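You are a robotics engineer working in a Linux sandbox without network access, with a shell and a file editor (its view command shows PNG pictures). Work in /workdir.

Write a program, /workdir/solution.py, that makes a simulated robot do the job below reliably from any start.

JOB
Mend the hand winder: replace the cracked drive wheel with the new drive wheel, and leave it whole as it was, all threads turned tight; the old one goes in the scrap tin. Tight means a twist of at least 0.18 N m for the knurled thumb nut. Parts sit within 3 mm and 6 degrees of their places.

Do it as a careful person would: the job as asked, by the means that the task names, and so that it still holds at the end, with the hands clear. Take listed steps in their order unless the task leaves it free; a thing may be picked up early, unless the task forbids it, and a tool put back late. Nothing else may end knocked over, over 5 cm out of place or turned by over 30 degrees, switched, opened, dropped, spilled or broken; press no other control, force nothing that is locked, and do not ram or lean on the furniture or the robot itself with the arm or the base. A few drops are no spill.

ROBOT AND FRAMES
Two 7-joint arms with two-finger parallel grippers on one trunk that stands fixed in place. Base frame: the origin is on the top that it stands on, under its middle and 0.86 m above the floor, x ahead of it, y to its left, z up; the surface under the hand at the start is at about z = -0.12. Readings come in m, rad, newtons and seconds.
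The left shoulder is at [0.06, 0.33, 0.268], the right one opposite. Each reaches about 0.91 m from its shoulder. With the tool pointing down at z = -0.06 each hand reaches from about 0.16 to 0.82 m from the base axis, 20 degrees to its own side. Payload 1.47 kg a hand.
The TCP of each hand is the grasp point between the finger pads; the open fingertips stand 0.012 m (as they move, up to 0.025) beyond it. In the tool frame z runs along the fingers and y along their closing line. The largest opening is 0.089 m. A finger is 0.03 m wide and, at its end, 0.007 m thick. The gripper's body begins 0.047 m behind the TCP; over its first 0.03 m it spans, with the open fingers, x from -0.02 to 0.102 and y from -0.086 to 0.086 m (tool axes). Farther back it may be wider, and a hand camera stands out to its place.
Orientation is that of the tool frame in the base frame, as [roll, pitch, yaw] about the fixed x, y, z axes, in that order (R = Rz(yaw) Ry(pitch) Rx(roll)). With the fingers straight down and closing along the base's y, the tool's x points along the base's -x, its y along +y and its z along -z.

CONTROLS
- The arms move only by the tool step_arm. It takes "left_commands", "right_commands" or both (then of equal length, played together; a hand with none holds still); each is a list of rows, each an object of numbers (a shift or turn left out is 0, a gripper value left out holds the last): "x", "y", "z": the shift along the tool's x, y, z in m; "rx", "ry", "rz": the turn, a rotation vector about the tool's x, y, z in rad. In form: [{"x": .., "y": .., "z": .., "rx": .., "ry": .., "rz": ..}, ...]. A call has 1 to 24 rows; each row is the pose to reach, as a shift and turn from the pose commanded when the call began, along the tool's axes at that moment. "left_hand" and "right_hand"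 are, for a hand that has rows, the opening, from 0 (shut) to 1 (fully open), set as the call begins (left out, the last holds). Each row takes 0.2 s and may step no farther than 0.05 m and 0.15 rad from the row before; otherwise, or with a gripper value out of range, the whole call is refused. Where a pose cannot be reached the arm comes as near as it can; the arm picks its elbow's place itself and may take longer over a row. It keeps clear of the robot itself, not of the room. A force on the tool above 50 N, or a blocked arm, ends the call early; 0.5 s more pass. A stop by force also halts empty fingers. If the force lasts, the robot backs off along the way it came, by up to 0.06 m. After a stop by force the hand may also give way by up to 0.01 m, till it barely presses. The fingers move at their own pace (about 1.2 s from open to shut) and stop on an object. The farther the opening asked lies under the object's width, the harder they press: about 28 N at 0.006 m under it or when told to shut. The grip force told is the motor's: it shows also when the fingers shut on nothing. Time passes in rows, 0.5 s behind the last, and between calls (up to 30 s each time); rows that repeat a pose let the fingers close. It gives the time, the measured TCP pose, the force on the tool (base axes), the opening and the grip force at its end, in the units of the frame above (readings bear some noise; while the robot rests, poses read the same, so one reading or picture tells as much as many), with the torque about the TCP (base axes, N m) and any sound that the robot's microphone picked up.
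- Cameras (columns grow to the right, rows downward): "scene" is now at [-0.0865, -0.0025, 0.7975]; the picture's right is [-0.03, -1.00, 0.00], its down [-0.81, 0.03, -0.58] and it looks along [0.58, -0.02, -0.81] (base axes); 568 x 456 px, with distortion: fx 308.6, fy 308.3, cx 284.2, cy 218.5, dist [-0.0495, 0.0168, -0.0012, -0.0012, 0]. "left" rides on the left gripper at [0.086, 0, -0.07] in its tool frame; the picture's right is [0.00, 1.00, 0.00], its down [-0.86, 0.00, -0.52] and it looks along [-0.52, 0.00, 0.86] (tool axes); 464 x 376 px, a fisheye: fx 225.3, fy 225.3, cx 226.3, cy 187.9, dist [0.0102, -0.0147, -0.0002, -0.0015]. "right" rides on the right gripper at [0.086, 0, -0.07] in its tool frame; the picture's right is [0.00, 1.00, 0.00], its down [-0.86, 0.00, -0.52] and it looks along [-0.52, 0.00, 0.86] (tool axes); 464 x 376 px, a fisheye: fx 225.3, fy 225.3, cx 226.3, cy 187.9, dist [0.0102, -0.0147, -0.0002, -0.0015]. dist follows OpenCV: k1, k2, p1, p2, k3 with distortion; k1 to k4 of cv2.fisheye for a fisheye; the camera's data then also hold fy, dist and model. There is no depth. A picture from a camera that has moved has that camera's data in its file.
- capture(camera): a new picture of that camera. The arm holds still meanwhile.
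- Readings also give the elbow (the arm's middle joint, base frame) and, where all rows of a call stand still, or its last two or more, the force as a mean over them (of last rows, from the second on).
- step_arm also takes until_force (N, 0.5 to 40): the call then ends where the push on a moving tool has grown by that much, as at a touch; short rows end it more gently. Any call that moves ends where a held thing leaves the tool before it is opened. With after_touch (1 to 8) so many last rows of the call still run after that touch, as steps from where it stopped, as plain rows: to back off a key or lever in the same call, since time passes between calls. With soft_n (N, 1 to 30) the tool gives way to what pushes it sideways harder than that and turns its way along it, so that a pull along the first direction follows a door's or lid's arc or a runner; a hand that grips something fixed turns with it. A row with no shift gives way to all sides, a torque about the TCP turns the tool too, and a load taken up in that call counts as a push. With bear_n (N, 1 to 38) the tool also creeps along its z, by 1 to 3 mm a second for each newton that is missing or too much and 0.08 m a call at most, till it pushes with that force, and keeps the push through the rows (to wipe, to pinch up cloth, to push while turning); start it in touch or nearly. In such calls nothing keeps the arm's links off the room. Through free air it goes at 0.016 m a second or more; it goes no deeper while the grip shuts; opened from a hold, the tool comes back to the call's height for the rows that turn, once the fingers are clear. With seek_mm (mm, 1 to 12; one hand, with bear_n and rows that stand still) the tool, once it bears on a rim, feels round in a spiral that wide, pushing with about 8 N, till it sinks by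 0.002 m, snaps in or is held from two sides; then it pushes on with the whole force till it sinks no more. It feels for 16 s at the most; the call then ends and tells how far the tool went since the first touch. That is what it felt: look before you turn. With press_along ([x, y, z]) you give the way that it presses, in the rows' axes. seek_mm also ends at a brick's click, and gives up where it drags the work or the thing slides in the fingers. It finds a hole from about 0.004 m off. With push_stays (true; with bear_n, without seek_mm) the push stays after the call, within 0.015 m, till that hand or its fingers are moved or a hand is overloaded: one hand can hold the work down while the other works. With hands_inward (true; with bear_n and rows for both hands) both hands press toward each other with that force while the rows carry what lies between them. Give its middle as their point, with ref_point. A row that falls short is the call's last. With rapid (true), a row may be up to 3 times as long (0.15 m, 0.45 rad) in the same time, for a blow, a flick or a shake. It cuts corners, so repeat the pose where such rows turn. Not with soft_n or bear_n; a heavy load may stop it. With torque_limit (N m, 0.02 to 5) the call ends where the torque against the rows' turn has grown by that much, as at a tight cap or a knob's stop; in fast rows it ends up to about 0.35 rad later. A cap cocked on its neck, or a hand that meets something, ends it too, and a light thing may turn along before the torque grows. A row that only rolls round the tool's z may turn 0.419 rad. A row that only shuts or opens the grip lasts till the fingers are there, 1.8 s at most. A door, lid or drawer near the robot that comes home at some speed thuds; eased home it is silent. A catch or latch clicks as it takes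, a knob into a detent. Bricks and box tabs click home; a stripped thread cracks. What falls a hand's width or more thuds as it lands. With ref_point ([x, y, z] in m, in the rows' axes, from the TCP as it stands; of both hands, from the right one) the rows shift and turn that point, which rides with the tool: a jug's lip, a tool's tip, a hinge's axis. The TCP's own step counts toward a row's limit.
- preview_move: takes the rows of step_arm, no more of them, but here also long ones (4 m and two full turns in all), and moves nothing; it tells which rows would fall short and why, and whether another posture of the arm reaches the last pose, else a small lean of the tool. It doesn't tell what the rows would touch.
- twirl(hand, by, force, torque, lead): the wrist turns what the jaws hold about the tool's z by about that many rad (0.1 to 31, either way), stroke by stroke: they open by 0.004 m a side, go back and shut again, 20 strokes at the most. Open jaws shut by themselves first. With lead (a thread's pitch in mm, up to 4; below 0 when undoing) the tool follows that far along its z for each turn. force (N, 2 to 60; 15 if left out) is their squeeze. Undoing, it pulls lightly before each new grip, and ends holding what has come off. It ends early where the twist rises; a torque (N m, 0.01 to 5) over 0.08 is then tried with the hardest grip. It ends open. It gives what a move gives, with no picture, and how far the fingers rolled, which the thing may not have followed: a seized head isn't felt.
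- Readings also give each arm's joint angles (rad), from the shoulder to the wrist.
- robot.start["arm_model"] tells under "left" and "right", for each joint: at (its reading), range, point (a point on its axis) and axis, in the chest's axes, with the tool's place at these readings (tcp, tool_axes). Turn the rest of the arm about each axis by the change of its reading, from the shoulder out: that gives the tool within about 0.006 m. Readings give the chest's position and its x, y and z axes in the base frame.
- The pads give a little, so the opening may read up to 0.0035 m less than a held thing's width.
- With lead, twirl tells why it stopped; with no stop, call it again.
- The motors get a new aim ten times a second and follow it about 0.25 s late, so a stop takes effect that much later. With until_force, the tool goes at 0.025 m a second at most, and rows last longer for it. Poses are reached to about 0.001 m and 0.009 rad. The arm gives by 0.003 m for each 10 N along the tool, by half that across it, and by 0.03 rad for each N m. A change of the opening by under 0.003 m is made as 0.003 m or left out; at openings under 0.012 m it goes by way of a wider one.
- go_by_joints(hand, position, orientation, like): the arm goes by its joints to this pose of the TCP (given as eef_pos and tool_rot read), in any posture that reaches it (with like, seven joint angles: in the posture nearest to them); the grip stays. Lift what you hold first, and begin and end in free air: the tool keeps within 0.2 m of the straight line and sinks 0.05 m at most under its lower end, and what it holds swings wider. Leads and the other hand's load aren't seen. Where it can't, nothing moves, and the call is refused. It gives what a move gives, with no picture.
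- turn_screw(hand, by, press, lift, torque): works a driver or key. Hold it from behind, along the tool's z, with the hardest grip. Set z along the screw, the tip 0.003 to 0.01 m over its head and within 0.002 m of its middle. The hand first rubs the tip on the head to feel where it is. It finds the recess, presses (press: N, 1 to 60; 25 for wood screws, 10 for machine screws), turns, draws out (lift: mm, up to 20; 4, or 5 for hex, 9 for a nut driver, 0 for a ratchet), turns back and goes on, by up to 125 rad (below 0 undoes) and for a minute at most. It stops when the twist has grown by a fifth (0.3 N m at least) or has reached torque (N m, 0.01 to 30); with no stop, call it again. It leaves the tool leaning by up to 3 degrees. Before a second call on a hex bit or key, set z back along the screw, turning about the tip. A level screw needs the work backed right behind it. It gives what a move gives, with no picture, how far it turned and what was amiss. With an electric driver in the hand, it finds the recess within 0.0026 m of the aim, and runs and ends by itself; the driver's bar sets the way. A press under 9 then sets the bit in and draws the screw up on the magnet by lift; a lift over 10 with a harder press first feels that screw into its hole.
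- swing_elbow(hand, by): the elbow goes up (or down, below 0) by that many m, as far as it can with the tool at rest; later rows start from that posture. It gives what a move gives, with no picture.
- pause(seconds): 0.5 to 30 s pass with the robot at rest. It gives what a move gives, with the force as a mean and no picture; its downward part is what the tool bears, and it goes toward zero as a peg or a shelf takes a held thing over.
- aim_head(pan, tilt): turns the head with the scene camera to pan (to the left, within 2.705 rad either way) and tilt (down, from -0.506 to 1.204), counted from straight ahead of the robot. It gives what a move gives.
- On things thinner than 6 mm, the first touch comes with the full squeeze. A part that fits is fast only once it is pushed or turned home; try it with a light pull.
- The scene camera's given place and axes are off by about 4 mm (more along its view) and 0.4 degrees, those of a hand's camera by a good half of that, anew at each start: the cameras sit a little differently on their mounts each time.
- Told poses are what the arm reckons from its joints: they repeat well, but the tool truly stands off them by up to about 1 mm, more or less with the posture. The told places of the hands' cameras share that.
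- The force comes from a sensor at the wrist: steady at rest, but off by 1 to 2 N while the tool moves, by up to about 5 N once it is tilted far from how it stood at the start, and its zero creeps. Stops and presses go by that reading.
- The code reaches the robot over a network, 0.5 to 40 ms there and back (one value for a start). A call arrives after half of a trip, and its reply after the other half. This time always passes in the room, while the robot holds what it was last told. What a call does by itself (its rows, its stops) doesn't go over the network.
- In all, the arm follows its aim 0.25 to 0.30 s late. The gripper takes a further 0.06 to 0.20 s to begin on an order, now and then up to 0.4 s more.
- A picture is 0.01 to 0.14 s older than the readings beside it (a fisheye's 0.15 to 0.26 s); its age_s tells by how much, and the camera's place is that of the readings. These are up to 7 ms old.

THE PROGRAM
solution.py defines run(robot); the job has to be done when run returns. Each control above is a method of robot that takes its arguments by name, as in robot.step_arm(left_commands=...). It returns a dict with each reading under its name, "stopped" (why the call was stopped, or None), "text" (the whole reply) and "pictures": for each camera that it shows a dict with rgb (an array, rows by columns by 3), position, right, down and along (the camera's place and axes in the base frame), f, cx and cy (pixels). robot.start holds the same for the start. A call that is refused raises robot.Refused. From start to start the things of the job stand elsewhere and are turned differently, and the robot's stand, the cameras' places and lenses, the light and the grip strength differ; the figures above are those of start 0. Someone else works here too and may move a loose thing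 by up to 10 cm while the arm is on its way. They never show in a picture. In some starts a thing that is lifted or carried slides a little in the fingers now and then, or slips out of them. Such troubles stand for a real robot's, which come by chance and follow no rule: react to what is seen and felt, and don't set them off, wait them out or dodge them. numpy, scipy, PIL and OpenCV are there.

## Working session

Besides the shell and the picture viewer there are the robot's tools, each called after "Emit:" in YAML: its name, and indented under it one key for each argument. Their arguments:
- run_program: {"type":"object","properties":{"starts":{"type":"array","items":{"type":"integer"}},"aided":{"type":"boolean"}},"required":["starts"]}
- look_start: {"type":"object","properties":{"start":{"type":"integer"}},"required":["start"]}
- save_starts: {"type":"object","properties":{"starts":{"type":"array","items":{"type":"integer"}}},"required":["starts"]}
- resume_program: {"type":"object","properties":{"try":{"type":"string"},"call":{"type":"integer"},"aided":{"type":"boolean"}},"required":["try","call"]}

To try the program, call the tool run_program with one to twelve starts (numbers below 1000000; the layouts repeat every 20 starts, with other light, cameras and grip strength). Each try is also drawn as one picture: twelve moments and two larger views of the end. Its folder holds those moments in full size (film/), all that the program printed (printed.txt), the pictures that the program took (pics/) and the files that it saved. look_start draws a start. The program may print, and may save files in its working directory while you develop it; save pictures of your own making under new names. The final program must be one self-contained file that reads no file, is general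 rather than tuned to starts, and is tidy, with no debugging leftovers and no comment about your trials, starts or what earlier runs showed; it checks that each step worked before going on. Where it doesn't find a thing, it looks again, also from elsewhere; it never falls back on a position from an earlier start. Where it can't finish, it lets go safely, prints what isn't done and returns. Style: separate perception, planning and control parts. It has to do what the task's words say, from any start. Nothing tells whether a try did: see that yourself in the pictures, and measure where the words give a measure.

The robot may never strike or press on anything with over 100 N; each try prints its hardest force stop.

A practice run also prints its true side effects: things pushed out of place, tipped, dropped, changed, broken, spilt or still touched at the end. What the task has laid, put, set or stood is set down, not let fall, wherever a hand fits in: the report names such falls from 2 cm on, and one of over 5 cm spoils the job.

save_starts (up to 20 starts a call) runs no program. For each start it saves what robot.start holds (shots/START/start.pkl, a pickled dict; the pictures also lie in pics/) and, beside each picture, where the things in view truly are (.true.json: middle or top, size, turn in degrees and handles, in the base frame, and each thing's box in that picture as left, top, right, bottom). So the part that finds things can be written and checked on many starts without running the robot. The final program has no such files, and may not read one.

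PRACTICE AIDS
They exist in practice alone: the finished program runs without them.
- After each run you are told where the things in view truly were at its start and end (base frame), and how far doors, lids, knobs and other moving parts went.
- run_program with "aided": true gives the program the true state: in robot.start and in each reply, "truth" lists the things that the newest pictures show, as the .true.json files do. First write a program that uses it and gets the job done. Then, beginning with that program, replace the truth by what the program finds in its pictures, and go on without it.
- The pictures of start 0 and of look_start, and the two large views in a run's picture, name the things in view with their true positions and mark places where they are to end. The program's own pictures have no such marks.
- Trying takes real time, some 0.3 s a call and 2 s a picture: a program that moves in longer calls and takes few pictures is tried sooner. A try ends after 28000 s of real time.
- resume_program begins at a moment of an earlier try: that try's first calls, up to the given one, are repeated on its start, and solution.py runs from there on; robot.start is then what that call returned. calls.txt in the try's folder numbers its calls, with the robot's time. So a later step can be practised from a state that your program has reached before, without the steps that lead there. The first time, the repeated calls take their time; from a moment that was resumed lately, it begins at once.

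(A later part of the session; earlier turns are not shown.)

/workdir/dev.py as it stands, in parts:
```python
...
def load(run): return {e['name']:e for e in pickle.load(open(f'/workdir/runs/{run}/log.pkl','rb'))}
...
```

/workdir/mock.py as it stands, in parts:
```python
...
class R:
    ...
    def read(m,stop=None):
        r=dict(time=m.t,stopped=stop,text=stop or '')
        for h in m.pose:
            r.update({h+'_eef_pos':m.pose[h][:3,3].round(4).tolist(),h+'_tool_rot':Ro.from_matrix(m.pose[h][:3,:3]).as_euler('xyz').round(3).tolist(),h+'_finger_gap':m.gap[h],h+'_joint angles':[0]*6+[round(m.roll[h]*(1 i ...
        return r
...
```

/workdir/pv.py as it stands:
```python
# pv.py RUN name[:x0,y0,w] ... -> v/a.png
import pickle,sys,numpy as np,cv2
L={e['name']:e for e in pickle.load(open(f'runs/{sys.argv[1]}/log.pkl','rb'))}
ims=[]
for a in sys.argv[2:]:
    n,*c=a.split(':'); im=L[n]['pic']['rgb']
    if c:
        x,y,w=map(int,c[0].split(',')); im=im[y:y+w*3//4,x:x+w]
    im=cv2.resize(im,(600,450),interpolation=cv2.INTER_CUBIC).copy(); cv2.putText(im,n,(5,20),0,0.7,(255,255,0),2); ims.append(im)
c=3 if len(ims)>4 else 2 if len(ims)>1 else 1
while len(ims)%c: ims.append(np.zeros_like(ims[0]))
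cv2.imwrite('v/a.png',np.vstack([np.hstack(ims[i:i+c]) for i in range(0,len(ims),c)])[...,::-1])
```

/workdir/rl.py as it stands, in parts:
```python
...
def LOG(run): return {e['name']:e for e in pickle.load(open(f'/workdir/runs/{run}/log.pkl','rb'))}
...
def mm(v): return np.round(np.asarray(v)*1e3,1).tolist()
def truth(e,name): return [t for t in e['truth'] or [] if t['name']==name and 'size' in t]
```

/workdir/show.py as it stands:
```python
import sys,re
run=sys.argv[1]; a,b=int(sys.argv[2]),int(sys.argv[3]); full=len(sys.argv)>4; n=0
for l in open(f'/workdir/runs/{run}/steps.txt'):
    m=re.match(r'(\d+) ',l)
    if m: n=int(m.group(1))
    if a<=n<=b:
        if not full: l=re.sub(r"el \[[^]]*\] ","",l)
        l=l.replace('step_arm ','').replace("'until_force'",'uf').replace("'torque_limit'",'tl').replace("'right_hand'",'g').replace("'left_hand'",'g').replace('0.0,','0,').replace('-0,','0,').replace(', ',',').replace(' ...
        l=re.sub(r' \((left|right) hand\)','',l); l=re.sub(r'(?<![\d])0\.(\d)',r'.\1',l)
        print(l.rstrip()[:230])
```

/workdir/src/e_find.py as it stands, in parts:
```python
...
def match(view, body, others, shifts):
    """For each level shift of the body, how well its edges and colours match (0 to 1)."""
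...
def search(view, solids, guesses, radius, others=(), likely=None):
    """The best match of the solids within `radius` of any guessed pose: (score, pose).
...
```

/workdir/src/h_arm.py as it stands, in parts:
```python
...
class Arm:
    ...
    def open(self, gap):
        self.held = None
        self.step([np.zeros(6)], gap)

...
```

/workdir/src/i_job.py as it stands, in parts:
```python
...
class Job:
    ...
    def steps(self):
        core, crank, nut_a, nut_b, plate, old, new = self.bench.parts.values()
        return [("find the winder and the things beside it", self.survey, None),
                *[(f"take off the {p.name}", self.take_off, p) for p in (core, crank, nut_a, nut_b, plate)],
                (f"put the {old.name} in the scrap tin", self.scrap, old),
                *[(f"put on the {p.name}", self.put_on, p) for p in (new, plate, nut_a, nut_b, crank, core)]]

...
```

View /workdir/v/a.png

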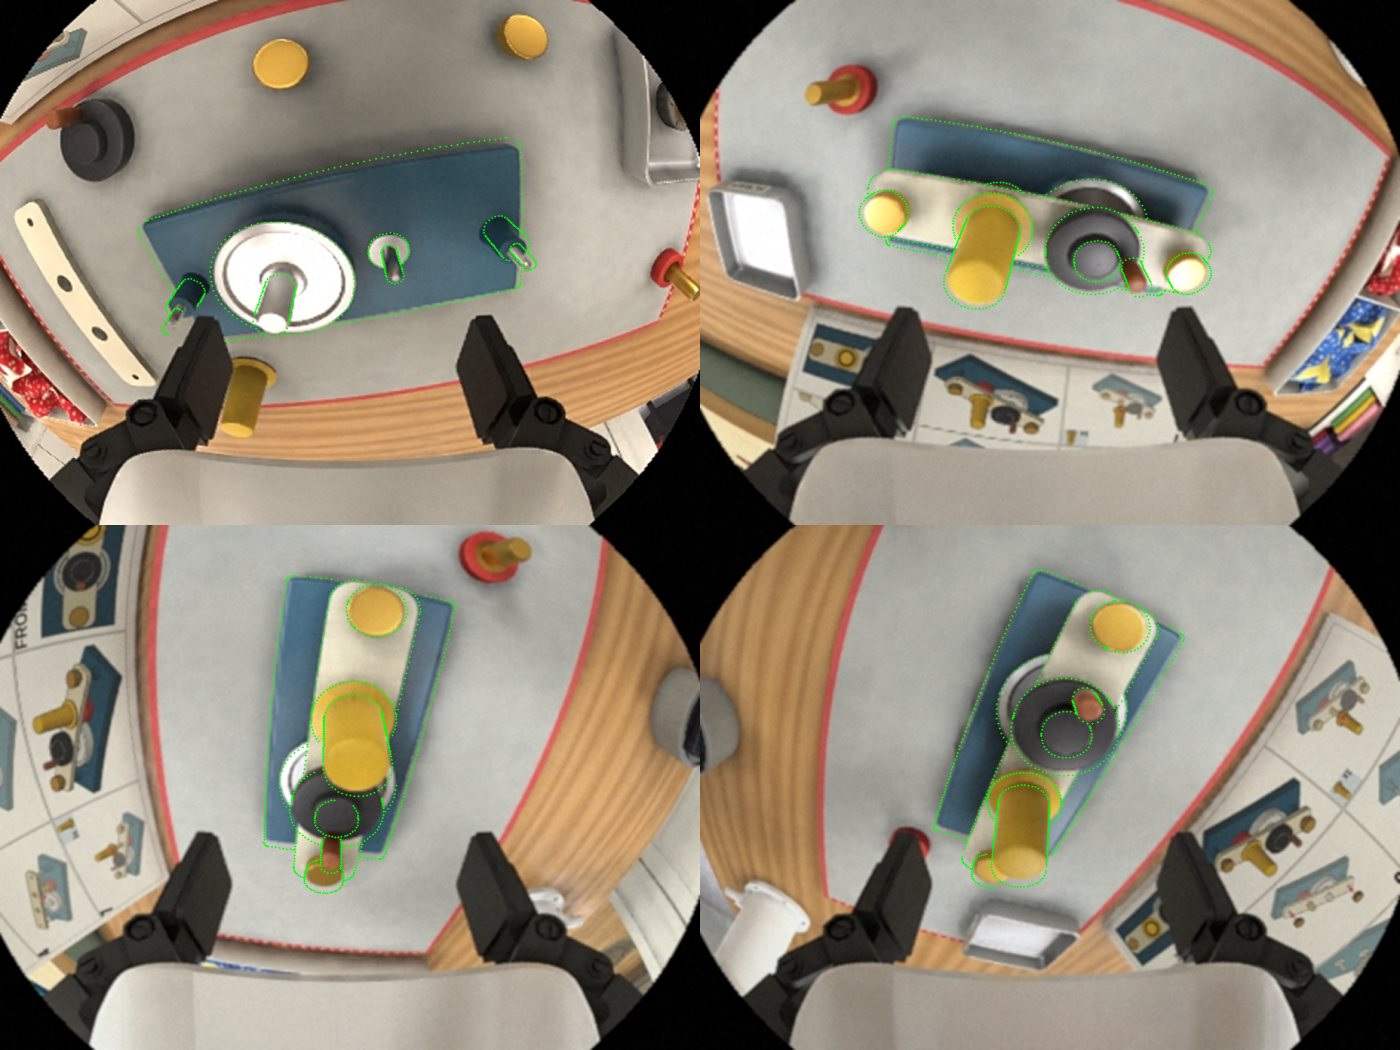

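```bash
cd /workdir && python show.py 017_start0 192 221 | cut -c1-175; python show.py 017_start9 206 220 | cut -c1-175; python pv.py 017_start0 209 210 213 221; cp v/a.png v/b.png;  python pv.py 017_start9 218 219 222 227
```

```text
192 342.7 r 2 [-.0001,.0001,-.0791,0,0,.0] -> [.459,.0206,-.0051] [-3.142,0,.0] q7 .562 F [.1,0,.3] T [.01,.01,.0] gap .0465
193 343.4 r 1 [0,0,0,0,0,.0] -> [.4589,.0205,-.0056] [3.14,.001,.0] q7 .562 F [.4,0,.1] T [-.01,.05,.0] gap .0465
194 capture right ['take_off','park','find','look']
## see_part (True,'thumb nut by the core',[458.4,20.2,-112.2],'err [-.6,.2,-.2] yaw 179.8/-43.0 tilt 0/0') cpu .2
## take_off bridge plate
195 344.8 r 3 [.0795,.0607,.0003,.0002,-.0003,.1762] -> [.5387,-.0406,-.0063] [3.141,.01,-.178] q7 .532 F [.3,.4,.3] T [-.04,.02,.0] gap .0465
196 348.1 r 14 [-.0004,-.0003,-.0004,-.0089,.0075,-1.865] -> [.5382,-.0405,-.0067] [3.136,.002,1.688] q7 -1.072 F [-.1,.2,.1] T [-.02,-.01,.0] gap .0465
197 349.0 r 2 [-.0631,.0213,-.0006,.0057,.0017,.1207] {g: .721} -> [.5664,-.1002,-.0054] [-3.14,-.007,1.565] q7 -1.1 F [.1,.3,.0] T [-.03,.02,.0] gap .0644
198 349.8 r 1 [0,0,0,0,0,.0] -> [.5664,-.1009,-.0053] [-3.141,-.005,1.566] q7 -1.098 F [.2,0,.0] T [0,.03,.0] gap .0644
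199 capture right ['take_off','take','find','look']
## see_winder (True,'[566.7,-100,-112.2] -90.16 err [-.3,-.0] 90.0') cpu .3
200 350.9 r 1 [.0004,.0002,0,-.0006,-.005,-.0015] -> [.5665,-.1007,-.0054] [-3.14,.004,1.564] q7 -1.089 F [0,.1,-.3] T [-.01,-.01,.0] gap .0644
201 355.2 r 19 [.0003,.0002,.0364,-.0016,.004,-.0035] {uf: 5} -> [.5669,-.1001,-.0413] [-3.14,0,1.571] q7 -1.091 F [.3,.2,.0] T [-.03,.03,.0] gap .0644
202 356.6 r 4 [-.0004,-.0003,.0065,-.0016,0,.0035] {uf: 5} -> [.5669,-.1002,-.048] [-3.14,0,1.571] q7 -1.089 F [.1,.2,-.1] T [-.02,.01,.0] gap .0644
203 358.4 r 1 [0,0,0,0,0,.0] {g: .0} -> [.5666,-.1005,-.048] [3.137,0,1.571] q7 -1.086 F [-.3,-.1,1.0] T [.3,.01,.04] gap .0439
204 359.2 r 1 [0,0,0,0,0,.0] -> [.5667,-.1004,-.048] [3.135,0,1.571] q7 -1.086 F [-.2,-.1,.8] T [-.19,.02,-.04] gap .0439
205 capture right ['g','take_off','take','look']
## see_held ('bridge plate',([.1,-.6,-.0],[0,0,-.6]),'err [-.7,-.3,-.2] yaw -90.2/90.0 tilt 0/0') cpu .0
## see_held ('bridge plate',([.1,0,-.3],[.7,-2.1,.2]),'err [-.8,-.2,.1] yaw -90.2/90.0 tilt 0/0') cpu .0
206 363.2 r 17 [0,.0002,-.033,0,0,-.0] {uf: 13} -> [.5666,-.1008,-.015] [3.136,0,1.57] q7 -1.087 F [0,-.2,-2.0] T [.03,0,-.01] gap .0439
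207 364.1 r 1 [0,.0001,-.0092,0,0,-.0] -> [.5667,-.1004,-.0064] [3.136,0,1.57] q7 -1.089 F [.4,.1,-1.8] T [-.01,.05,.0] gap .0439
208 365.6 r 3 [-.1106,.0052,-.0006,0,-.0011,.1976] -> [.5714,-.2112,-.0049] [3.138,.002,1.366] q7 -1.134 F [.1,-.1,-.2] T [.02,.01,-.01] gap .0196 row 3: the held thing left t
## TEXT pped in row 3: the held thing left the tool
## TROUBLE the bridge plate slipped out of the fingers
209 capture scene ['go_over','move','step','_ti']
210 capture right ['go_over','move','step','_ti']
211 366.9 r 3 [-.0002,.0004,-.1,0,0,.0] -> [.5713,-.2112,.0954] [3.138,0,1.368] q7 -1.134 F [.4,-.1,.0] T [.01,.04,-.01] gap .0
212 367.7 r 1 [0,0,0,0,0,.0] -> [.5716,-.2112,.0953] [3.138,0,1.368] q7 -1.134 F [.4,-.1,-.1] T [.01,.05,.0] gap .0
213 capture right ['move','step','_ti','look']
214 368.9 r 3 [-.033,-.0111,.08,0,-.0002,.0509] -> [.555,-.2413,.0154] [-3.142,.002,1.319] q7 -1.141 F [.2,.1,.1] T [-.01,.01,.0] gap .0
215 371.2 r 9 [-.0002,-.0006,.0001,.0015,.0015,1.1422] -> [.5537,-.2419,.0151] [-3.14,-.002,.175] q7 -.12 F [.2,.2,.0] T [-.02,.02,.0] gap .0
216 372.0 r 1 [-.0214,.0263,-.0002,-.0016,-.002,.0538] -> [.5372,-.2709,.0156] [-3.138,-.003,.12] q7 -.129 F [.2,.1,-.1] T [-.02,.03,.01] gap .0
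217 373.7 r 6 [.0007,-.0008,-.2322,0,0,.0] {g: 1.0} -> [.5367,-.2703,.2469] [-3.14,-.005,.119] q7 .0 F [-.1,.3,-.3] T [-.04,-.01,.0] gap .0883
218 375.6 r 7 [-.2003,.1869,-.0022,-.0019,-.0049,.119] -> [.3606,-.4796,.2496] [3.136,-.002,.002] q7 -.201 F [.2,.1,.0] T [-.03,.04,.01] gap .0883
219 376.6 swing_elbow r 0  {'hand': 'right','by': .2} -> [.361,-.4795,.2496] [3.134,.003,.0] q7 -.272 F [.2,0,.2] T [0,.02,.0] gap .0883 right hand out of reach,approached as 
220 377.6 aim_head r 0  {'pan': -.147,'tilt': .935} -> [.3611,-.4796,.2497] [3.134,.002,.002] q7 -.272 F [.3,.1,.2] T [-.01,.03,.0] gap .0883
221 capture scene ['move','step','_ti','head_view']
## end
206 359.4 l 1 [0,0,0,0,0,.0] -> [.3822,.0715,.1144] [3.138,.005,-1.564] q7 -.888 F [.6,-.1,-.4] T [.02,.1,-.01] gap .0357
207 capture left ['scrap','take','find','look']
## see_winder (True,'[381.8,100.4,8.0] 90.08 err [-.2,.4] -90.0') cpu .3
208 360.5 l 1 [.0003,.0006,0,.0036,.005,.0053] -> [.3821,.0718,.1143] [3.14,-.003,-1.573] q7 -.908 F [.4,.1,-.5] T [-.01,.06,-.01] gap .0357
209 364.4 l 17 [.0005,.0004,.0327,.0016,-.003,-.0037] {uf: 5} -> [.3804,.0711,.0814] [-3.137,0,-1.573] q7 -.853 F [.3,0,-.6] T [.02,.04,-.02] gap .0357
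210 365.6 l 3 [-.0001,-.0012,.0058,-.0046,0,-.0037] {uf: 5} -> [.3824,.0712,.0754] [3.14,-.002,-1.564] q7 -.848 F [.4,-.3,-.4] T [.05,.06,.0] gap .0357
211 366.9 l 1 [0,0,0,0,0,.0] {g: .0} -> [.3823,.0713,.0764] [3.14,-.002,-1.564] q7 -.848 F [0,-.2,-.1] T [.04,.04,.0] gap .0159
212 367.6 l 1 [0,0,0,0,0,.0] -> [.3823,.0713,.0764] [3.14,-.002,-1.564] q7 -.85 F [.2,-.2,-.1] T [.03,.06,-.01] gap .0159
213 capture left ['g','scrap','take','look']
## see_held ('cracked drive wheel',([-1.0,.4,-.0],[0,0,.0]),'err [-.1,1.2,-.0] yaw 90.1/-90.0 tilt 0/0') cpu .0
## see_held ('cracked drive wheel',([.6,.2,-.9],[-1.2,1.2,.0]),'err [-.3,.6,.9] yaw 90.1/-90.0 tilt 0/0') cpu .0
214 371.3 l 15 [.0001,0,-.03,0,0,.0] {uf: 13} -> [.3816,.0708,.1061] [3.14,-.002,-1.564] q7 -.888 F [.6,-.4,-1.2] T [.06,.09,-.02] gap .0159
215 372.0 l 1 [.0001,0,-.0293,0,0,.0] -> [.3819,.0709,.1355] [3.14,-.002,-1.564] q7 -.916 F [.4,-.5,-1.1] T [.08,.07,-.01] gap .0159
216 373.2 l 3 [.1114,-.0172,.0003,-.0003,-.0002,.1509] -> [.4003,-.0407,.1346] [3.138,.002,-1.717] q7 -.78 F [.6,.2,-1.1] T [-.03,.08,.0] gap .0159
217 374.6 l 14 [-.0003,.0005,-.0008,.0014,.0076,-1.8294] -> [.3998,-.0405,.1349] [3.138,-.002,-1.094] q7 -.18 F [.3,-.1,-.6] T [.02,.06,.01] gap .0 row 5: the held thing left 
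## TEXT opped in row 5: the held thing left the tool
## TROUBLE the cracked drive wheel slipped out of the fingers
218 capture scene ['go_over','move','step','_ti']
219 capture left ['go_over','move','step','_ti']
220 375.7 l 3 [.0002,.0004,-.1,0,0,-.0] -> [.3993,-.0408,.235] [3.138,-.002,-1.094] q7 -.229 F [.3,0,-.4] T [.02,.06,.0] gap .0
```

View /workdir/v/b.png

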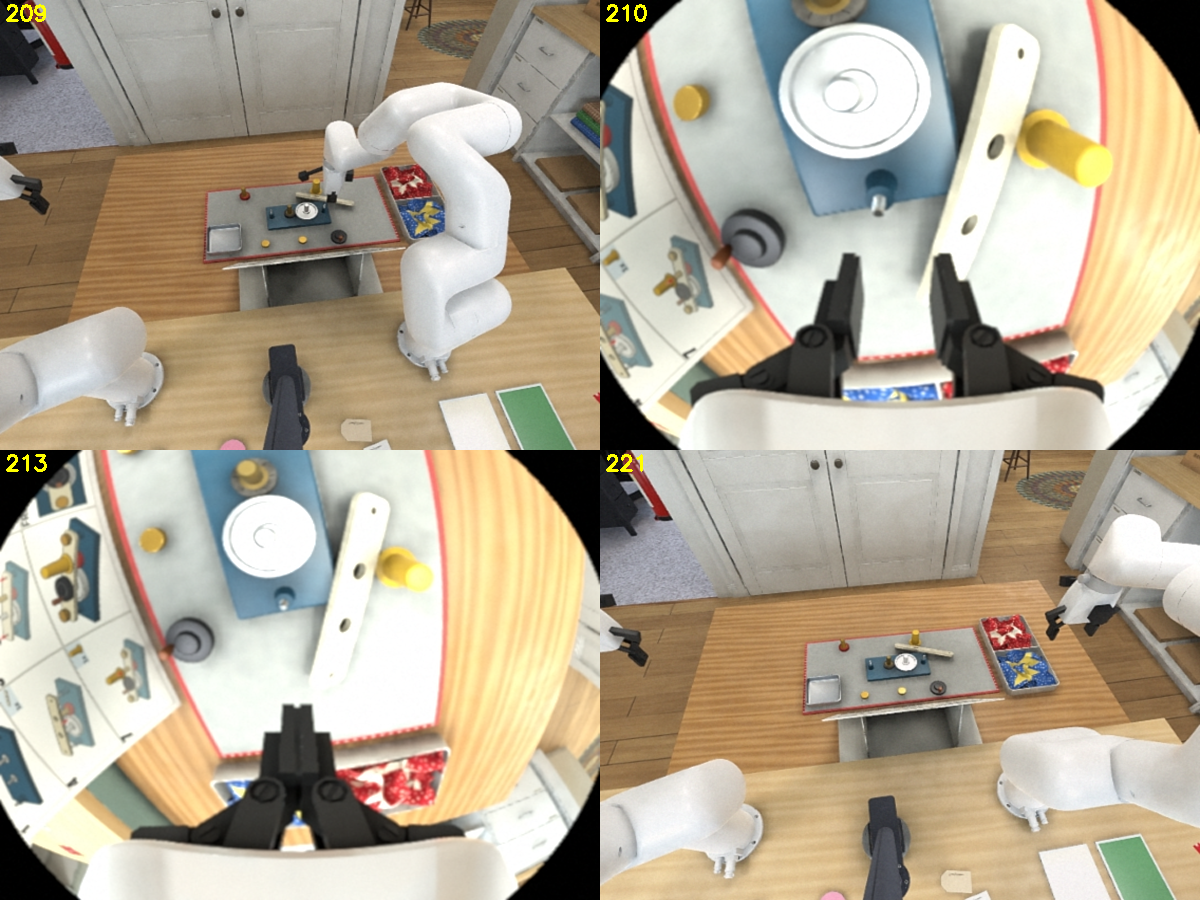

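```bash
cd /workdir && cat > ev.py <<'EOF'
# events in runs: slides in the fingers, things moved by someone, insert misses
import sys,glob,re,pickle,numpy as np
from scipy.spatial.transform import Rotation as Ro
N={'core':'winding core','crank':'hand crank','plate':'bridge plate','old':'cracked drive wheel','new':'drive wheel','nut_a':'knurled thumb nut','nut_b':'knurled thumb nut'}
for d in sorted(glob.glob(f'/workdir/runs/{sys.argv[1]}_*')):
    out=[]; L=open(d+'/steps.txt').read().split('\n'); n=0
    for i,l in enumerate(L):
        m=re.match(r'(\d+) ',l); n=int(m[1]) if m else n
        if 'see_slide' in l and 'see_held' in L[i-1]:
            m=re.search(r"\('(.*?)', \((\[.*?\]), (\[.*?\])",L[i-1])
            if not m: out.append(f'{n} held? '+L[i-1][12:50])
            elif np.linalg.norm(eval(m[2]))>2.0 or np.linalg.norm(eval(m[3]))>25: out.append(f'{n} slide {m[1]} {m[2]} {m[3]}')
        if 'capture' in l and "'insert', 'look'" in l: out.append(f'{n} miss')
        if 'height_over_seat' in l:
            m=re.search(r"\('(.*?)', (.*?)\)",l)
            if m[2]=='None' or abs(float(m[2]))>2: out.append(f'{n} h {m[1]} {m[2]}')
    last={}; held=set()
    for e in pickle.load(open(d+'/log.pkl','rb')):
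        if 'bench' not in e or not e['truth']: continue
        for t in e['truth']:
            if 'size' not in t or 'nut' in t['name'] or 'napkin' in t['name']: continue
            c=np.array(t['centre']); p=last.get(t['name'])
            near='p' in e and np.linalg.norm(c-e['p'])<0.075
            if p is not None and not near and not p[1] and np.linalg.norm(c-p[0])>0.006: out.append(f"{e['name']} moved {t['name']} {np.round((c-p[0])*1e3).tolist()}")
            last[t['name']]=(c,near)
    print(d.split('/')[-1],'; '.join(out))
EOF
python ev.py 017; python show.py 017_start3 472 480 | cut -c1-250; python show.py 017_start2 440 448 | cut -c1-250;  python show.py 017_start2 72 86 | grep -v "^##"| cut -c1-200
```

```text
472 805.5 r 11 [0,-.0005,.0218,-.0062,.007,-.003] {uf: 9} -> [.5681,-.1276,-.0366] [3.136,-.005,1.569] q7 -1.042 F [-.2,-.5,.6] T [.02,.06,.01] gap .0541 row 11: TOUCH; ,as far along as the tool got
473 806.6 r 1 [0,0,0,0,0,.0] {g: .833} -> [.568,-.1276,-.0367] [3.136,-.005,1.569] q7 -1.04 F [.2,-.2,-.1] T [.03,.04,.0] gap .0741
474 807.6 r 2 [.0002,.0003,-.0498,0,0,.0] -> [.5671,-.128,.0132] [3.136,-.005,1.569] q7 -1.059 F [.2,-.4,-.3] T [.05,.05,.0] gap .0741
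475 808.9 r 1 [-.0002,.001,.0001,.0046,-.005,.0048] {g: .349} -> [.5688,-.128,.0126] [-3.14,-.007,1.569] q7 -1.068 F [.3,-.3,.0] T [.04,.06,.01] gap .0312
476 812.6 r 16 [-.0004,-.0006,.0315,-.0026,-.007,.0049] {uf: 5} -> [.5685,-.1286,-.0189] [3.14,.007,1.56] q7 -1.03 F [.2,.1,.1] T [-.03,.05,.0] gap .0312
477 815.8 r 10 [.0006,-.0004,.02,.0006,.007,-.0041] {uf: 30} -> [.569,-.128,-.0244] [-3.128,.005,1.569] q7 -1.045 F [-5.0,-1.1,4.1] T [-.01,.29,.0] gap .0281 heard: snap | row 10: TOUCH; ,as far along as the tool got
## TEXT by as much as was asked; the commanded pose now lies on the row's line,as far along as the tool got
478 816.7 r 1 [-.0002,-.0005,-.0376,0,0,.0] -> [.5692,-.1289,-.015] [-3.133,-.002,1.567] q7 -1.052 F [.4,-.1,.2] T [.02,.06,.0] gap .0312 stops so far: 1,the hardest at 50 N | row 1: the force on the tool passed its limit at 50 N 
## TEXT its limit at 50 N (the readings are from after the stop)
## TROUBLE row 1: the force on the tool passed its limit at 50 N (t
479 capture scene ['go_over','move','step','_ti']
480 capture right ['go_over','move','step','_ti']
## recover
440 766.8 l 2 [.0002,.0009,.003,-.003,-.004,-.0022] {uf: 5} -> [.3797,.1318,.099] [3.13,.004,-1.571] q7 -1.028 F [.1,.2,-1.0] T [-.02,.02,.0] gap .0541
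441 769.8 l 11 [.0002,-.0009,.021,.008,.0039,.0068] {uf: 9} -> [.3809,.1303,.0836] [3.135,.002,-1.578] q7 -1.03 F [-.3,-.4,1.1] T [-.03,.07,.0] gap .0541 row 11: TOUCH; ,as far along as the tool got
442 770.9 l 1 [0,0,0,0,0,.0] {g: .833} -> [.3805,.1315,.0835] [3.135,.002,-1.578] q7 -1.031 F [.4,.1,-.3] T [-.02,.05,.0] gap .0739
443 771.8 l 2 [-.0001,.0003,-.0501,0,0,.0] -> [.3797,.1318,.1336] [3.141,-.002,-1.578] q7 -1.038 F [.6,.2,-.5] T [-.03,.09,.0] gap .0739
444 773.1 l 1 [.0019,-.0013,.0001,-.0024,-.004,-.0058] {g: .349} -> [.3814,.1296,.1334] [3.14,.004,-1.576] q7 -1.03 F [.6,.2,-.3] T [-.03,.1,.0] gap .0312
445 776.8 l 16 [-.0001,.0004,.0319,-.0014,.002,-.0038] {uf: 5} -> [.3813,.1296,.1019] [3.138,.003,-1.567] q7 -1.016 F [.5,.1,-.2] T [-.01,.08,.0] gap .0312
446 779.9 l 11 [-.0002,.0003,.0204,.0006,.001,.0052] {uf: 30} -> [.3823,.1292,.0942] [3.134,.002,-1.574] q7 -1.026 F [.3,-.4,1.5] T [-.03,.07,.0] gap .0304 heard: snap | row 11: TOUCH; ,as far along as the tool got
## TEXT by as much as was asked; the commanded pose now lies on the row's line,as far along as the tool got
447 780.6 l 1 [-.0001,.0003,-.0394,0,0,-.0] -> [.3812,.1307,.1335] [3.136,.002,-1.574] q7 -1.035 F [.7,.1,.4] T [-.02,.09,-.01] gap .0307
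448 781.3 l 1 [.0008,.0002,-.0001,.0026,0,-.0018] -> [.3812,.129,.1334] [3.135,.002,-1.576] q7 -1.031 F [.5,.2,-.4] T [-.04,.08,.0] gap .0307
72 capture left ['g','take_off','take','look']
73 125.6 l 9 [.0001,0,-.018,0,0,.0] {uf: 13} -> [.3808,.1297,.0907] [-3.14,-.005,-1.574] q7 -.946 F [.1,.5,-.5] T [-.07,.02,.01] gap .0541 heard: pop | row 6: TOUCH; ,as far along as the tool got
74 127.2 l 5 [.0003,-.0005,.0081,0,0,.0] {uf: 5} -> [.3812,.1292,.0837] [-3.14,-.005,-1.574] q7 -.969 F [-.8,.1,2.4] T [.01,.03,.0] gap .0541
75 capture scene ['g','take_off','take','_ti']
76 capture left ['g','take_off','take','_ti']
77 128.4 l 1 [0,0,0,0,0,.0] {g: .778} -> [.3812,.1294,.0827] [-3.14,-.005,-1.574] q7 -.97 F [0,0,-.2] T [0,0,.01] gap .0688
78 129.3 l 2 [.0003,-.0001,-.0513,0,0,.0] -> [.3818,.1292,.1338] [-3.138,-.007,-1.574] q7 -.86 F [.1,-.2,-.3] T [0,.03,.0] gap .0688
79 130.1 l 1 [.0003,.0003,-.0002,-.0036,-.007,.0042] {g: .833} -> [.3818,.1288,.1342] [3.135,0,-1.583] q7 -.874 F [.3,.3,.1] T [-.04,.04,-.01] gap .0739
80 130.9 l 1 [0,0,0,0,0,.0] -> [.3817,.1288,.1342] [3.133,0,-1.583] q7 -.874 F [0,.2,.1] T [-.03,0,.0] gap .0739
81 capture left ['take_off','take','find','look']
82 132.1 l 1 [-.0009,.0004,0,.0086,0,-.0075] -> [.381,.13,.1341] [3.141,.002,-1.574] q7 -.853 F [.3,.1,.0] T [-.01,.04,.0] gap .0739
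83 136.8 l 21 [.0004,-.0004,.0456,.0006,.002,.0015] {uf: 5} -> [.3819,.1293,.0883] [3.141,.003,-1.574] q7 -.942 F [.5,.1,.2] T [-.02,.07,.01] gap .0739
84 138.0 l 3 [-.0004,.0006,.0058,.0006,.003,.0015] {uf: 5} -> [.3809,.1296,.0821] [3.141,.002,-1.574] q7 -.956 F [.3,0,.0] T [-.01,.04,.0] gap .0739
85 139.8 l 1 [0,0,0,0,0,.0] {g: .0} -> [.3813,.1297,.0828] [-3.14,-.005,-1.576] q7 -.963 F [.4,-.2,.4] T [.04,.03,.0] gap .0541
86 140.6 l 1 [0,0,0,0,0,.0] -> [.3813,.1297,.0828] [-3.14,-.005,-1.576] q7 -.963 F [.2,-.1,.2] T [.02,.02,.0] gap .0541Traceback (most recent call last):
  File "/workdir/ev.py", line 22, in <module>
    c=np.array(t['centre']); p=last.get(t['name'])
               ~^^^^^^^^^^
KeyError: 'centre'
```

```bash
cd /workdir && sed -i "s/if 'size' not in t or 'nut'/if 'size' not in t or 'centre' not in t or 'nut'/" ev.py && sed -i "s/t\['name'\]==name and 'size' in t/t['name']==name and 'size' in t and 'centre' in t/" rl.py && python ev.py 017; python ev.py 014 | cut -c1-700; python -c "
exec(open('rl.py').read())
L=LOG('017_start0')
print(truth(L['213'],'bridge plate'))
print(truth(L['213'],'hand crank'))
"
```

```text
017_start0 
017_start1 134 slide thumb nut by the crank [3.4, -1.0, -2.9] [-0.5, -6.3, -0.2]; 188 slide thumb nut by the core [2.1, -0.6, -0.2] [-0.5, -3.3, -0.3]
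017_start10 129 slide thumb nut by the crank [1.7, 1.0, -1.7] [-0.0, -3.1, -0.4]; 310 miss; 317 miss
017_start11 
017_start19 
017_start2 
017_start3 133 slide thumb nut by the crank [0.6, -2.2, -0.6] [-0.4, -1.4, 0.2]; 188 slide thumb nut by the core [0.4, -2.1, 0.2] [-1.6, -0.2, -0.6]; 339 slide thumb nut by the crank [0.9, 2.3, 0.5] [1.7, -0.9, 0.4]; 347 miss; 404 slide thumb nut by the core [0.3, 2.5, 0.4] [-0.2, -0.4, -0.9]; 412 miss
017_start4 133 slide thumb nut by the crank [-0.6, 2.1, -0.9] [0.9, -0.8, -0.2]; 188 slide thumb nut by the core [-1.7, 1.8, 0.3] [-0.0, 3.1, -0.5]; 236 slide cracked drive wheel [1.1, 1.9, 0.1] [-1.5, -0.7, 0.1]
017_start5 
017_start7 
017_start8 
017_start9 
014_start0 210 held? ('bridge plate', None, '') cpu 0.0; 213 held? ('bridge plate', None, '') cpu 0.0; 216 held? ('bridge plate', None, '') cpu 0.0; 219 held? ('bridge plate', None, '') cpu 0.0; 194 moved large flywheel [-11.0, 13.0, 0.0]; 194 moved bridge plate [-15.0, 14.0, 0.0]; 194 moved cracked drive wheel [-18.0, 14.0, 0.0]; 194 moved winder base [-14.0, 13.0, 0.0]; 210 moved winding core [10.0, -35.0, 0.0]
014_start13 663 miss; 670 miss; 677 miss; 848 moved hand crank [6.0, 68.0, 0.0]
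014_start14 133 slide thumb nut by the crank [1.3, 0.4, -2.2] [0.2, -3.2, -0.2]; 342 slide thumb nut by the crank [1.6, -1.6, 0.1] [-0.2, -2.3, 0.2]; 560 slide thumb nut by the crank [2.3, -1.1, -1.9] [-0.3, -4.1, -0.0]; 568 miss; 575 miss; 582 miss; 589 miss; 596 miss; 603 miss; 610 miss; 617 miss; 624 miss; 630 slide thumb nut by the crank [-2.4, 1.0, 1.6] [1.0, 4.9, 0.8]; 851 slide thumb nut by the crank [2.2, -1.2, -1.6] [-0.6, -4.0, -0.2]; 859 miss; 866 miss; 873 miss; 880 miss; 887 miss; 894 miss; 901 miss; 908 miss; 915 miss; 921 slide thumb nut by the crank [-2.6, 1.4, 1.3] [0.4, 4.1, 0.1]
014_start6 313 miss; 320 miss; 327 miss; 334 miss; 341 miss; 348 miss; 355 miss; 883 miss; 140 moved winding core [-84.0, -51.0, 0.0]
[{'name': 'bridge plate', 'centre': [0.626, -0.203, -0.096], 'size': [0.208, 0.044, 0.008], 'yaw': 69.0, 'tilt': 143, 'foot_top_z': [-0.112, -0.079]}]
[{'name': 'hand crank', 'centre': [0.457, -0.22, -0.093], 'size': [0.054, 0.054, 0.038], 'yaw': 0.0, 'tilt': 0, 'foot_top_z': [-0.112, -0.074]}]
```

```bash
cd /workdir && python show.py 017_start3 322 356 | cut -c1-175 | grep -v "^3[34][0-9] .* {uf: 5}"; python show.py 017_start10 300 322 | grep "^##\|TOUCH" | cut -c1-150
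```

```text
322 529.7 r 1 [.0018,-.0331,-.0003,.0001,0,-.029] -> [.5343,-.0992,-.0059] [3.14,-.002,1.599] q7 -.99 F [.2,-.2,.0] T [.02,.03,.0] gap .0645
323 532.9 r 13 [.001,-.0001,.0002,.0026,-.0017,1.6765] -> [.5338,-.0969,-.0059] [-3.136,.005,-.078] q7 .459 F [.1,-.1,.1] T [.02,.01,.01] gap .0645
324 534.0 r 2 [-.0787,.0056,.0005,-.0033,.0033,-.0801] {g: .518} -> [.4544,-.0971,-.0066] [3.138,-.002,.005] q7 .485 F [.1,.2,.3] T [-.02,.03,.01] gap .0463
325 534.7 r 1 [0,0,0,0,0,.0] -> [.4549,-.097,-.0066] [3.138,0,.004] q7 .485 F [.2,-.2,.4] T [.03,.04,.01] gap .0463
326 capture right ['put_on','take','find','look']
## see_part (True,'thumb nut by the crank',[454.7,-96.1,-112.4],'err [-.3,.9,-.4] yaw -179.9/-135.0 tilt 0/0') cpu .3
327 535.8 r 1 [-.0001,-.0006,0,.0062,-.0014,.002] -> [.4551,-.096,-.0065] [-3.136,-.004,.003] q7 .475 F [.2,.1,.2] T [-.01,.03,.01] gap .0463
328 540.5 r 21 [-.0007,.0006,.0721,-.003,-.0054,.001] {uf: 5} -> [.4548,-.0959,-.0787] [-3.135,.005,.003] q7 .449 F [.2,-.1,.2] T [0,.04,.01] gap .0463
329 541.7 r 3 [0,.0003,.0059,-.004,.0036,.001] {uf: 5} -> [.4542,-.0966,-.0848] [3.14,.005,.005] q7 .456 F [.1,0,.2] T [0,.03,.01] gap .0463
330 543.4 r 1 [0,0,0,0,0,.0] {g: .0} -> [.4542,-.0967,-.0848] [3.14,.007,.0] q7 .459 F [.2,-.2,.2] T [-.01,.01,.01] gap .0255
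331 544.2 r 1 [0,0,0,0,0,.0] -> [.4542,-.0967,-.0848] [3.14,.007,.0] q7 .459 F [.1,-.3,.1] T [.01,0,.02] gap .0255
332 capture right ['g','put_on','take','look']
## see_held ('thumb nut by the crank',([-1.1,-.9,.0],[0,0,-.0]),'err [-1.4,1.1,-.4] yaw -179.9/-136.0 tilt 0/0') cpu .0
## see_held ('thumb nut by the crank',([.7,-.6,-1.0],[-.1,-2.5,.1]),'err [-.7,1.7,.6] yaw -179.9/-136.0 tilt 0/0') cpu .0
333 546.0 r 6 [-.0001,0,-.012,0,0,.0] {uf: 7} -> [.4542,-.0969,-.0719] [3.141,.005,.0] q7 .463 F [.3,-.1,.1] T [.01,.04,.01] gap .0255
334 547.0 r 2 [-.0003,0,-.0659,0,0,-.0] -> [.4535,-.0969,-.0066] [3.14,.007,.0] q7 .482 F [.4,0,-.5] T [-.01,.04,.0] gap .0255
335 548.1 r 3 [.0805,.0595,-.0011,.0013,-.0003,.1832] -> [.5342,-.1558,-.0058] [-3.136,.005,-.185] q7 .443 F [.2,.2,-.1] T [-.03,.01,.01] gap .0255
336 552.7 r 20 [0,.0007,.0002,-.0173,-.0021,-2.6826] -> [.5338,-.1564,-.0058] [-3.14,.012,2.501] q7 -1.869 F [.2,-.3,-.1] T [.05,.04,.01] gap .0255
337 553.8 r 3 [-.0856,-.0105,.0012,-.0045,.0062,.1453] -> [.5965,-.2157,-.006] [3.138,.002,2.359] q7 -1.92 F [.1,.4,-.1] T [-.03,.03,.0] gap .0255
338 554.6 r 1 [0,0,0,0,0,.0] -> [.5967,-.2167,-.0055] [3.136,.003,2.358] q7 -1.918 F [.3,-.1,-.3] T [.01,.05,.01] gap .0255
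339 capture right ['g','put_on','peek','look']
## see_held ('thumb nut by the crank',([.9,2.3,.5],[1.7,-.9,.4]),'err [-.4,.8,.4] yaw -44.8/-1.0 tilt 0/0') cpu .0
## see_slide (True,'thumb nut by the crank','err [.5,.7,-.6] yaw -44.8/-1.0 tilt 0/0') cpu .0
## see_winder (True,'[567.4,-98.3,-112.4] -89.88 err [-.6,1.7] 90.0') cpu .4
340 556.0 r 2 [.0402,-.002,.0003,-.0003,-.0017,.0013] -> [.5663,-.1896,-.0064] [3.136,.005,2.351] q7 -1.836 F [.3,0,-.3] T [0,.07,.02] gap .0255
## insert thumb nut by the crank
344 561.1 r 8 [.0001,0,.0158,-.0013,.0003,-.0057] {uf: 3} -> [.5666,-.19,-.0279] [3.137,.005,2.351] q7 -1.819 F [.7,0,.1] T [.03,.02,.01] gap .0255 row 3: TOUCH; ,as far along
345 562.6 r 5 [0,.0004,-.0086,-.0013,.0003,-.0057] {uf: 15} -> [.5663,-.1901,-.0193] [3.137,.004,2.36] q7 -1.833 F [.2,.1,-.3] T [-.01,.03,.0] gap .0255
346 563.4 r 1 [0,0,0,0,0,.0] -> [.5663,-.1901,-.0195] [3.137,.006,2.36] q7 -1.833 F [.4,-.1,-.3] T [.02,.07,.0] gap .0255
347 capture right ['put_on','g','insert','look']
## see_held ('thumb nut by the crank',([.2,.2,-.1],[.9,-.3,.4]),'err [.3,1.6,.4] yaw -44.7/-1.0 tilt 0/0') cpu .0
## see_slide (True,'thumb nut by the crank','err [1.1,1.3,-.6] yaw -44.7/-1.0 tilt 0/0') cpu .0
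350 566.3 r 2 [0,.0002,.0028,.0067,-.0047,-.0057] {uf: 5} -> [.5675,-.1908,-.0259] [3.136,.005,2.36] q7 -1.831 F [.2,-.1,-.2] T [.02,.03,.01] gap .0255
351 567.7 r 8 [0,.0002,.0154,-.0003,.0003,.0033] {uf: 3} -> [.5677,-.1899,-.031] [3.136,.004,2.36] q7 -1.826 F [.4,.3,.7] T [.03,.04,.01] gap .0255 row 4: TOUCH; ,as far along
352 568.4 r 1 [0,0,.001,0,0,.0] -> [.5677,-.1899,-.031] [3.136,.004,2.36] q7 -1.826 F [-.8,-.1,3.0] T [0,.05,.01] gap .0255
353 572.2 r 12 [0,0,.0008,0,0,4.776] {tl: .08} -> [.5679,-.1893,-.0318] [-3.135,.004,-2.42] q7 2.224 F [1.4,2.5,-.8] T [.01,.06,.01] gap .0255
354 573.3 r 1 [0,0,0,0,0,.0] {g: .383} -> [.5676,-.1905,-.0327] [-3.135,.004,-2.42] q7 2.22 F [.1,-.2,.1] T [.02,.02,.01] gap .0343
355 576.5 r 13 [0,0,0,0,0,-5.17] -> [.5681,-.1903,-.0328] [3.136,.01,2.754] q7 -2.147 F [.1,.2,.2] T [-.02,.03,.01] gap .0343
356 577.8 r 1 [0,0,0,0,0,.0] {g: .0} -> [.5683,-.1899,-.0327] [3.137,.012,2.752] q7 -2.147 F [1.0,1.4,.4] T [-.01,.02,.0] gap .0252
## see_held ('thumb nut by the crank',([-.4,0,-1.4],[-.5,-.2,-.3]),'err [-.4,.1,.9] yaw -30.1/-143.0 tilt 0/0') cpu .0
## see_slide (True,'thumb nut by the crank','err [-.4,.2,1.0] yaw -30.1/-143.0 tilt 0/0') cpu .0
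## see_winder (True,'[332.1,98.0,8.0] 90.00 err [.1,-2.0] -90.0') cpu .4
## insert thumb nut by the crank
307 525.6 l 8 [0,.0002,.015,.0023,.003,-.0019] {uf: 3} -> [.3325,.1875,.0922] [3.142,-.002,1.571] q7 2.107 F [-.1,.2,.2] T [.01,-.09,.0] gap .026 row 
## see_held ('thumb nut by the crank',([.4,.3,-.1],[-.5,-.2,-.4]),'err [.5,.3,1.1] yaw -29.6/-143.0 tilt 0/0') cpu .0
## see_slide (True,'thumb nut by the crank','err [.2,-.1,1.1] yaw -29.6/-143.0 tilt 0/0') cpu .0
314 531.6 l 8 [0,-.0004,.0158,.0033,.003,-.0019] {uf: 3} -> [.3327,.1861,.0923] [3.141,-.004,1.571] q7 2.108 F [-.6,0,.4] T [.02,-.11,.0] gap .026 row
## see_held ('thumb nut by the crank',([.6,.5,-.1],[-.1,-.6,-.3]),'err [.1,0,1.2] yaw -29.7/-143.0 tilt 1/0') cpu .0
## see_slide (True,'thumb nut by the crank','err [-.4,-.5,1.2] yaw -29.7/-143.0 tilt 0/0') cpu .0
321 538.0 l 8 [-.0008,-.0001,.0148,.0031,.003,-.0019] {uf: 3} -> [.3321,.189,.0893] [-3.14,-.011,1.579] q7 2.115 F [-.5,-.3,.0] T [.03,-.08,.01] gap .
```

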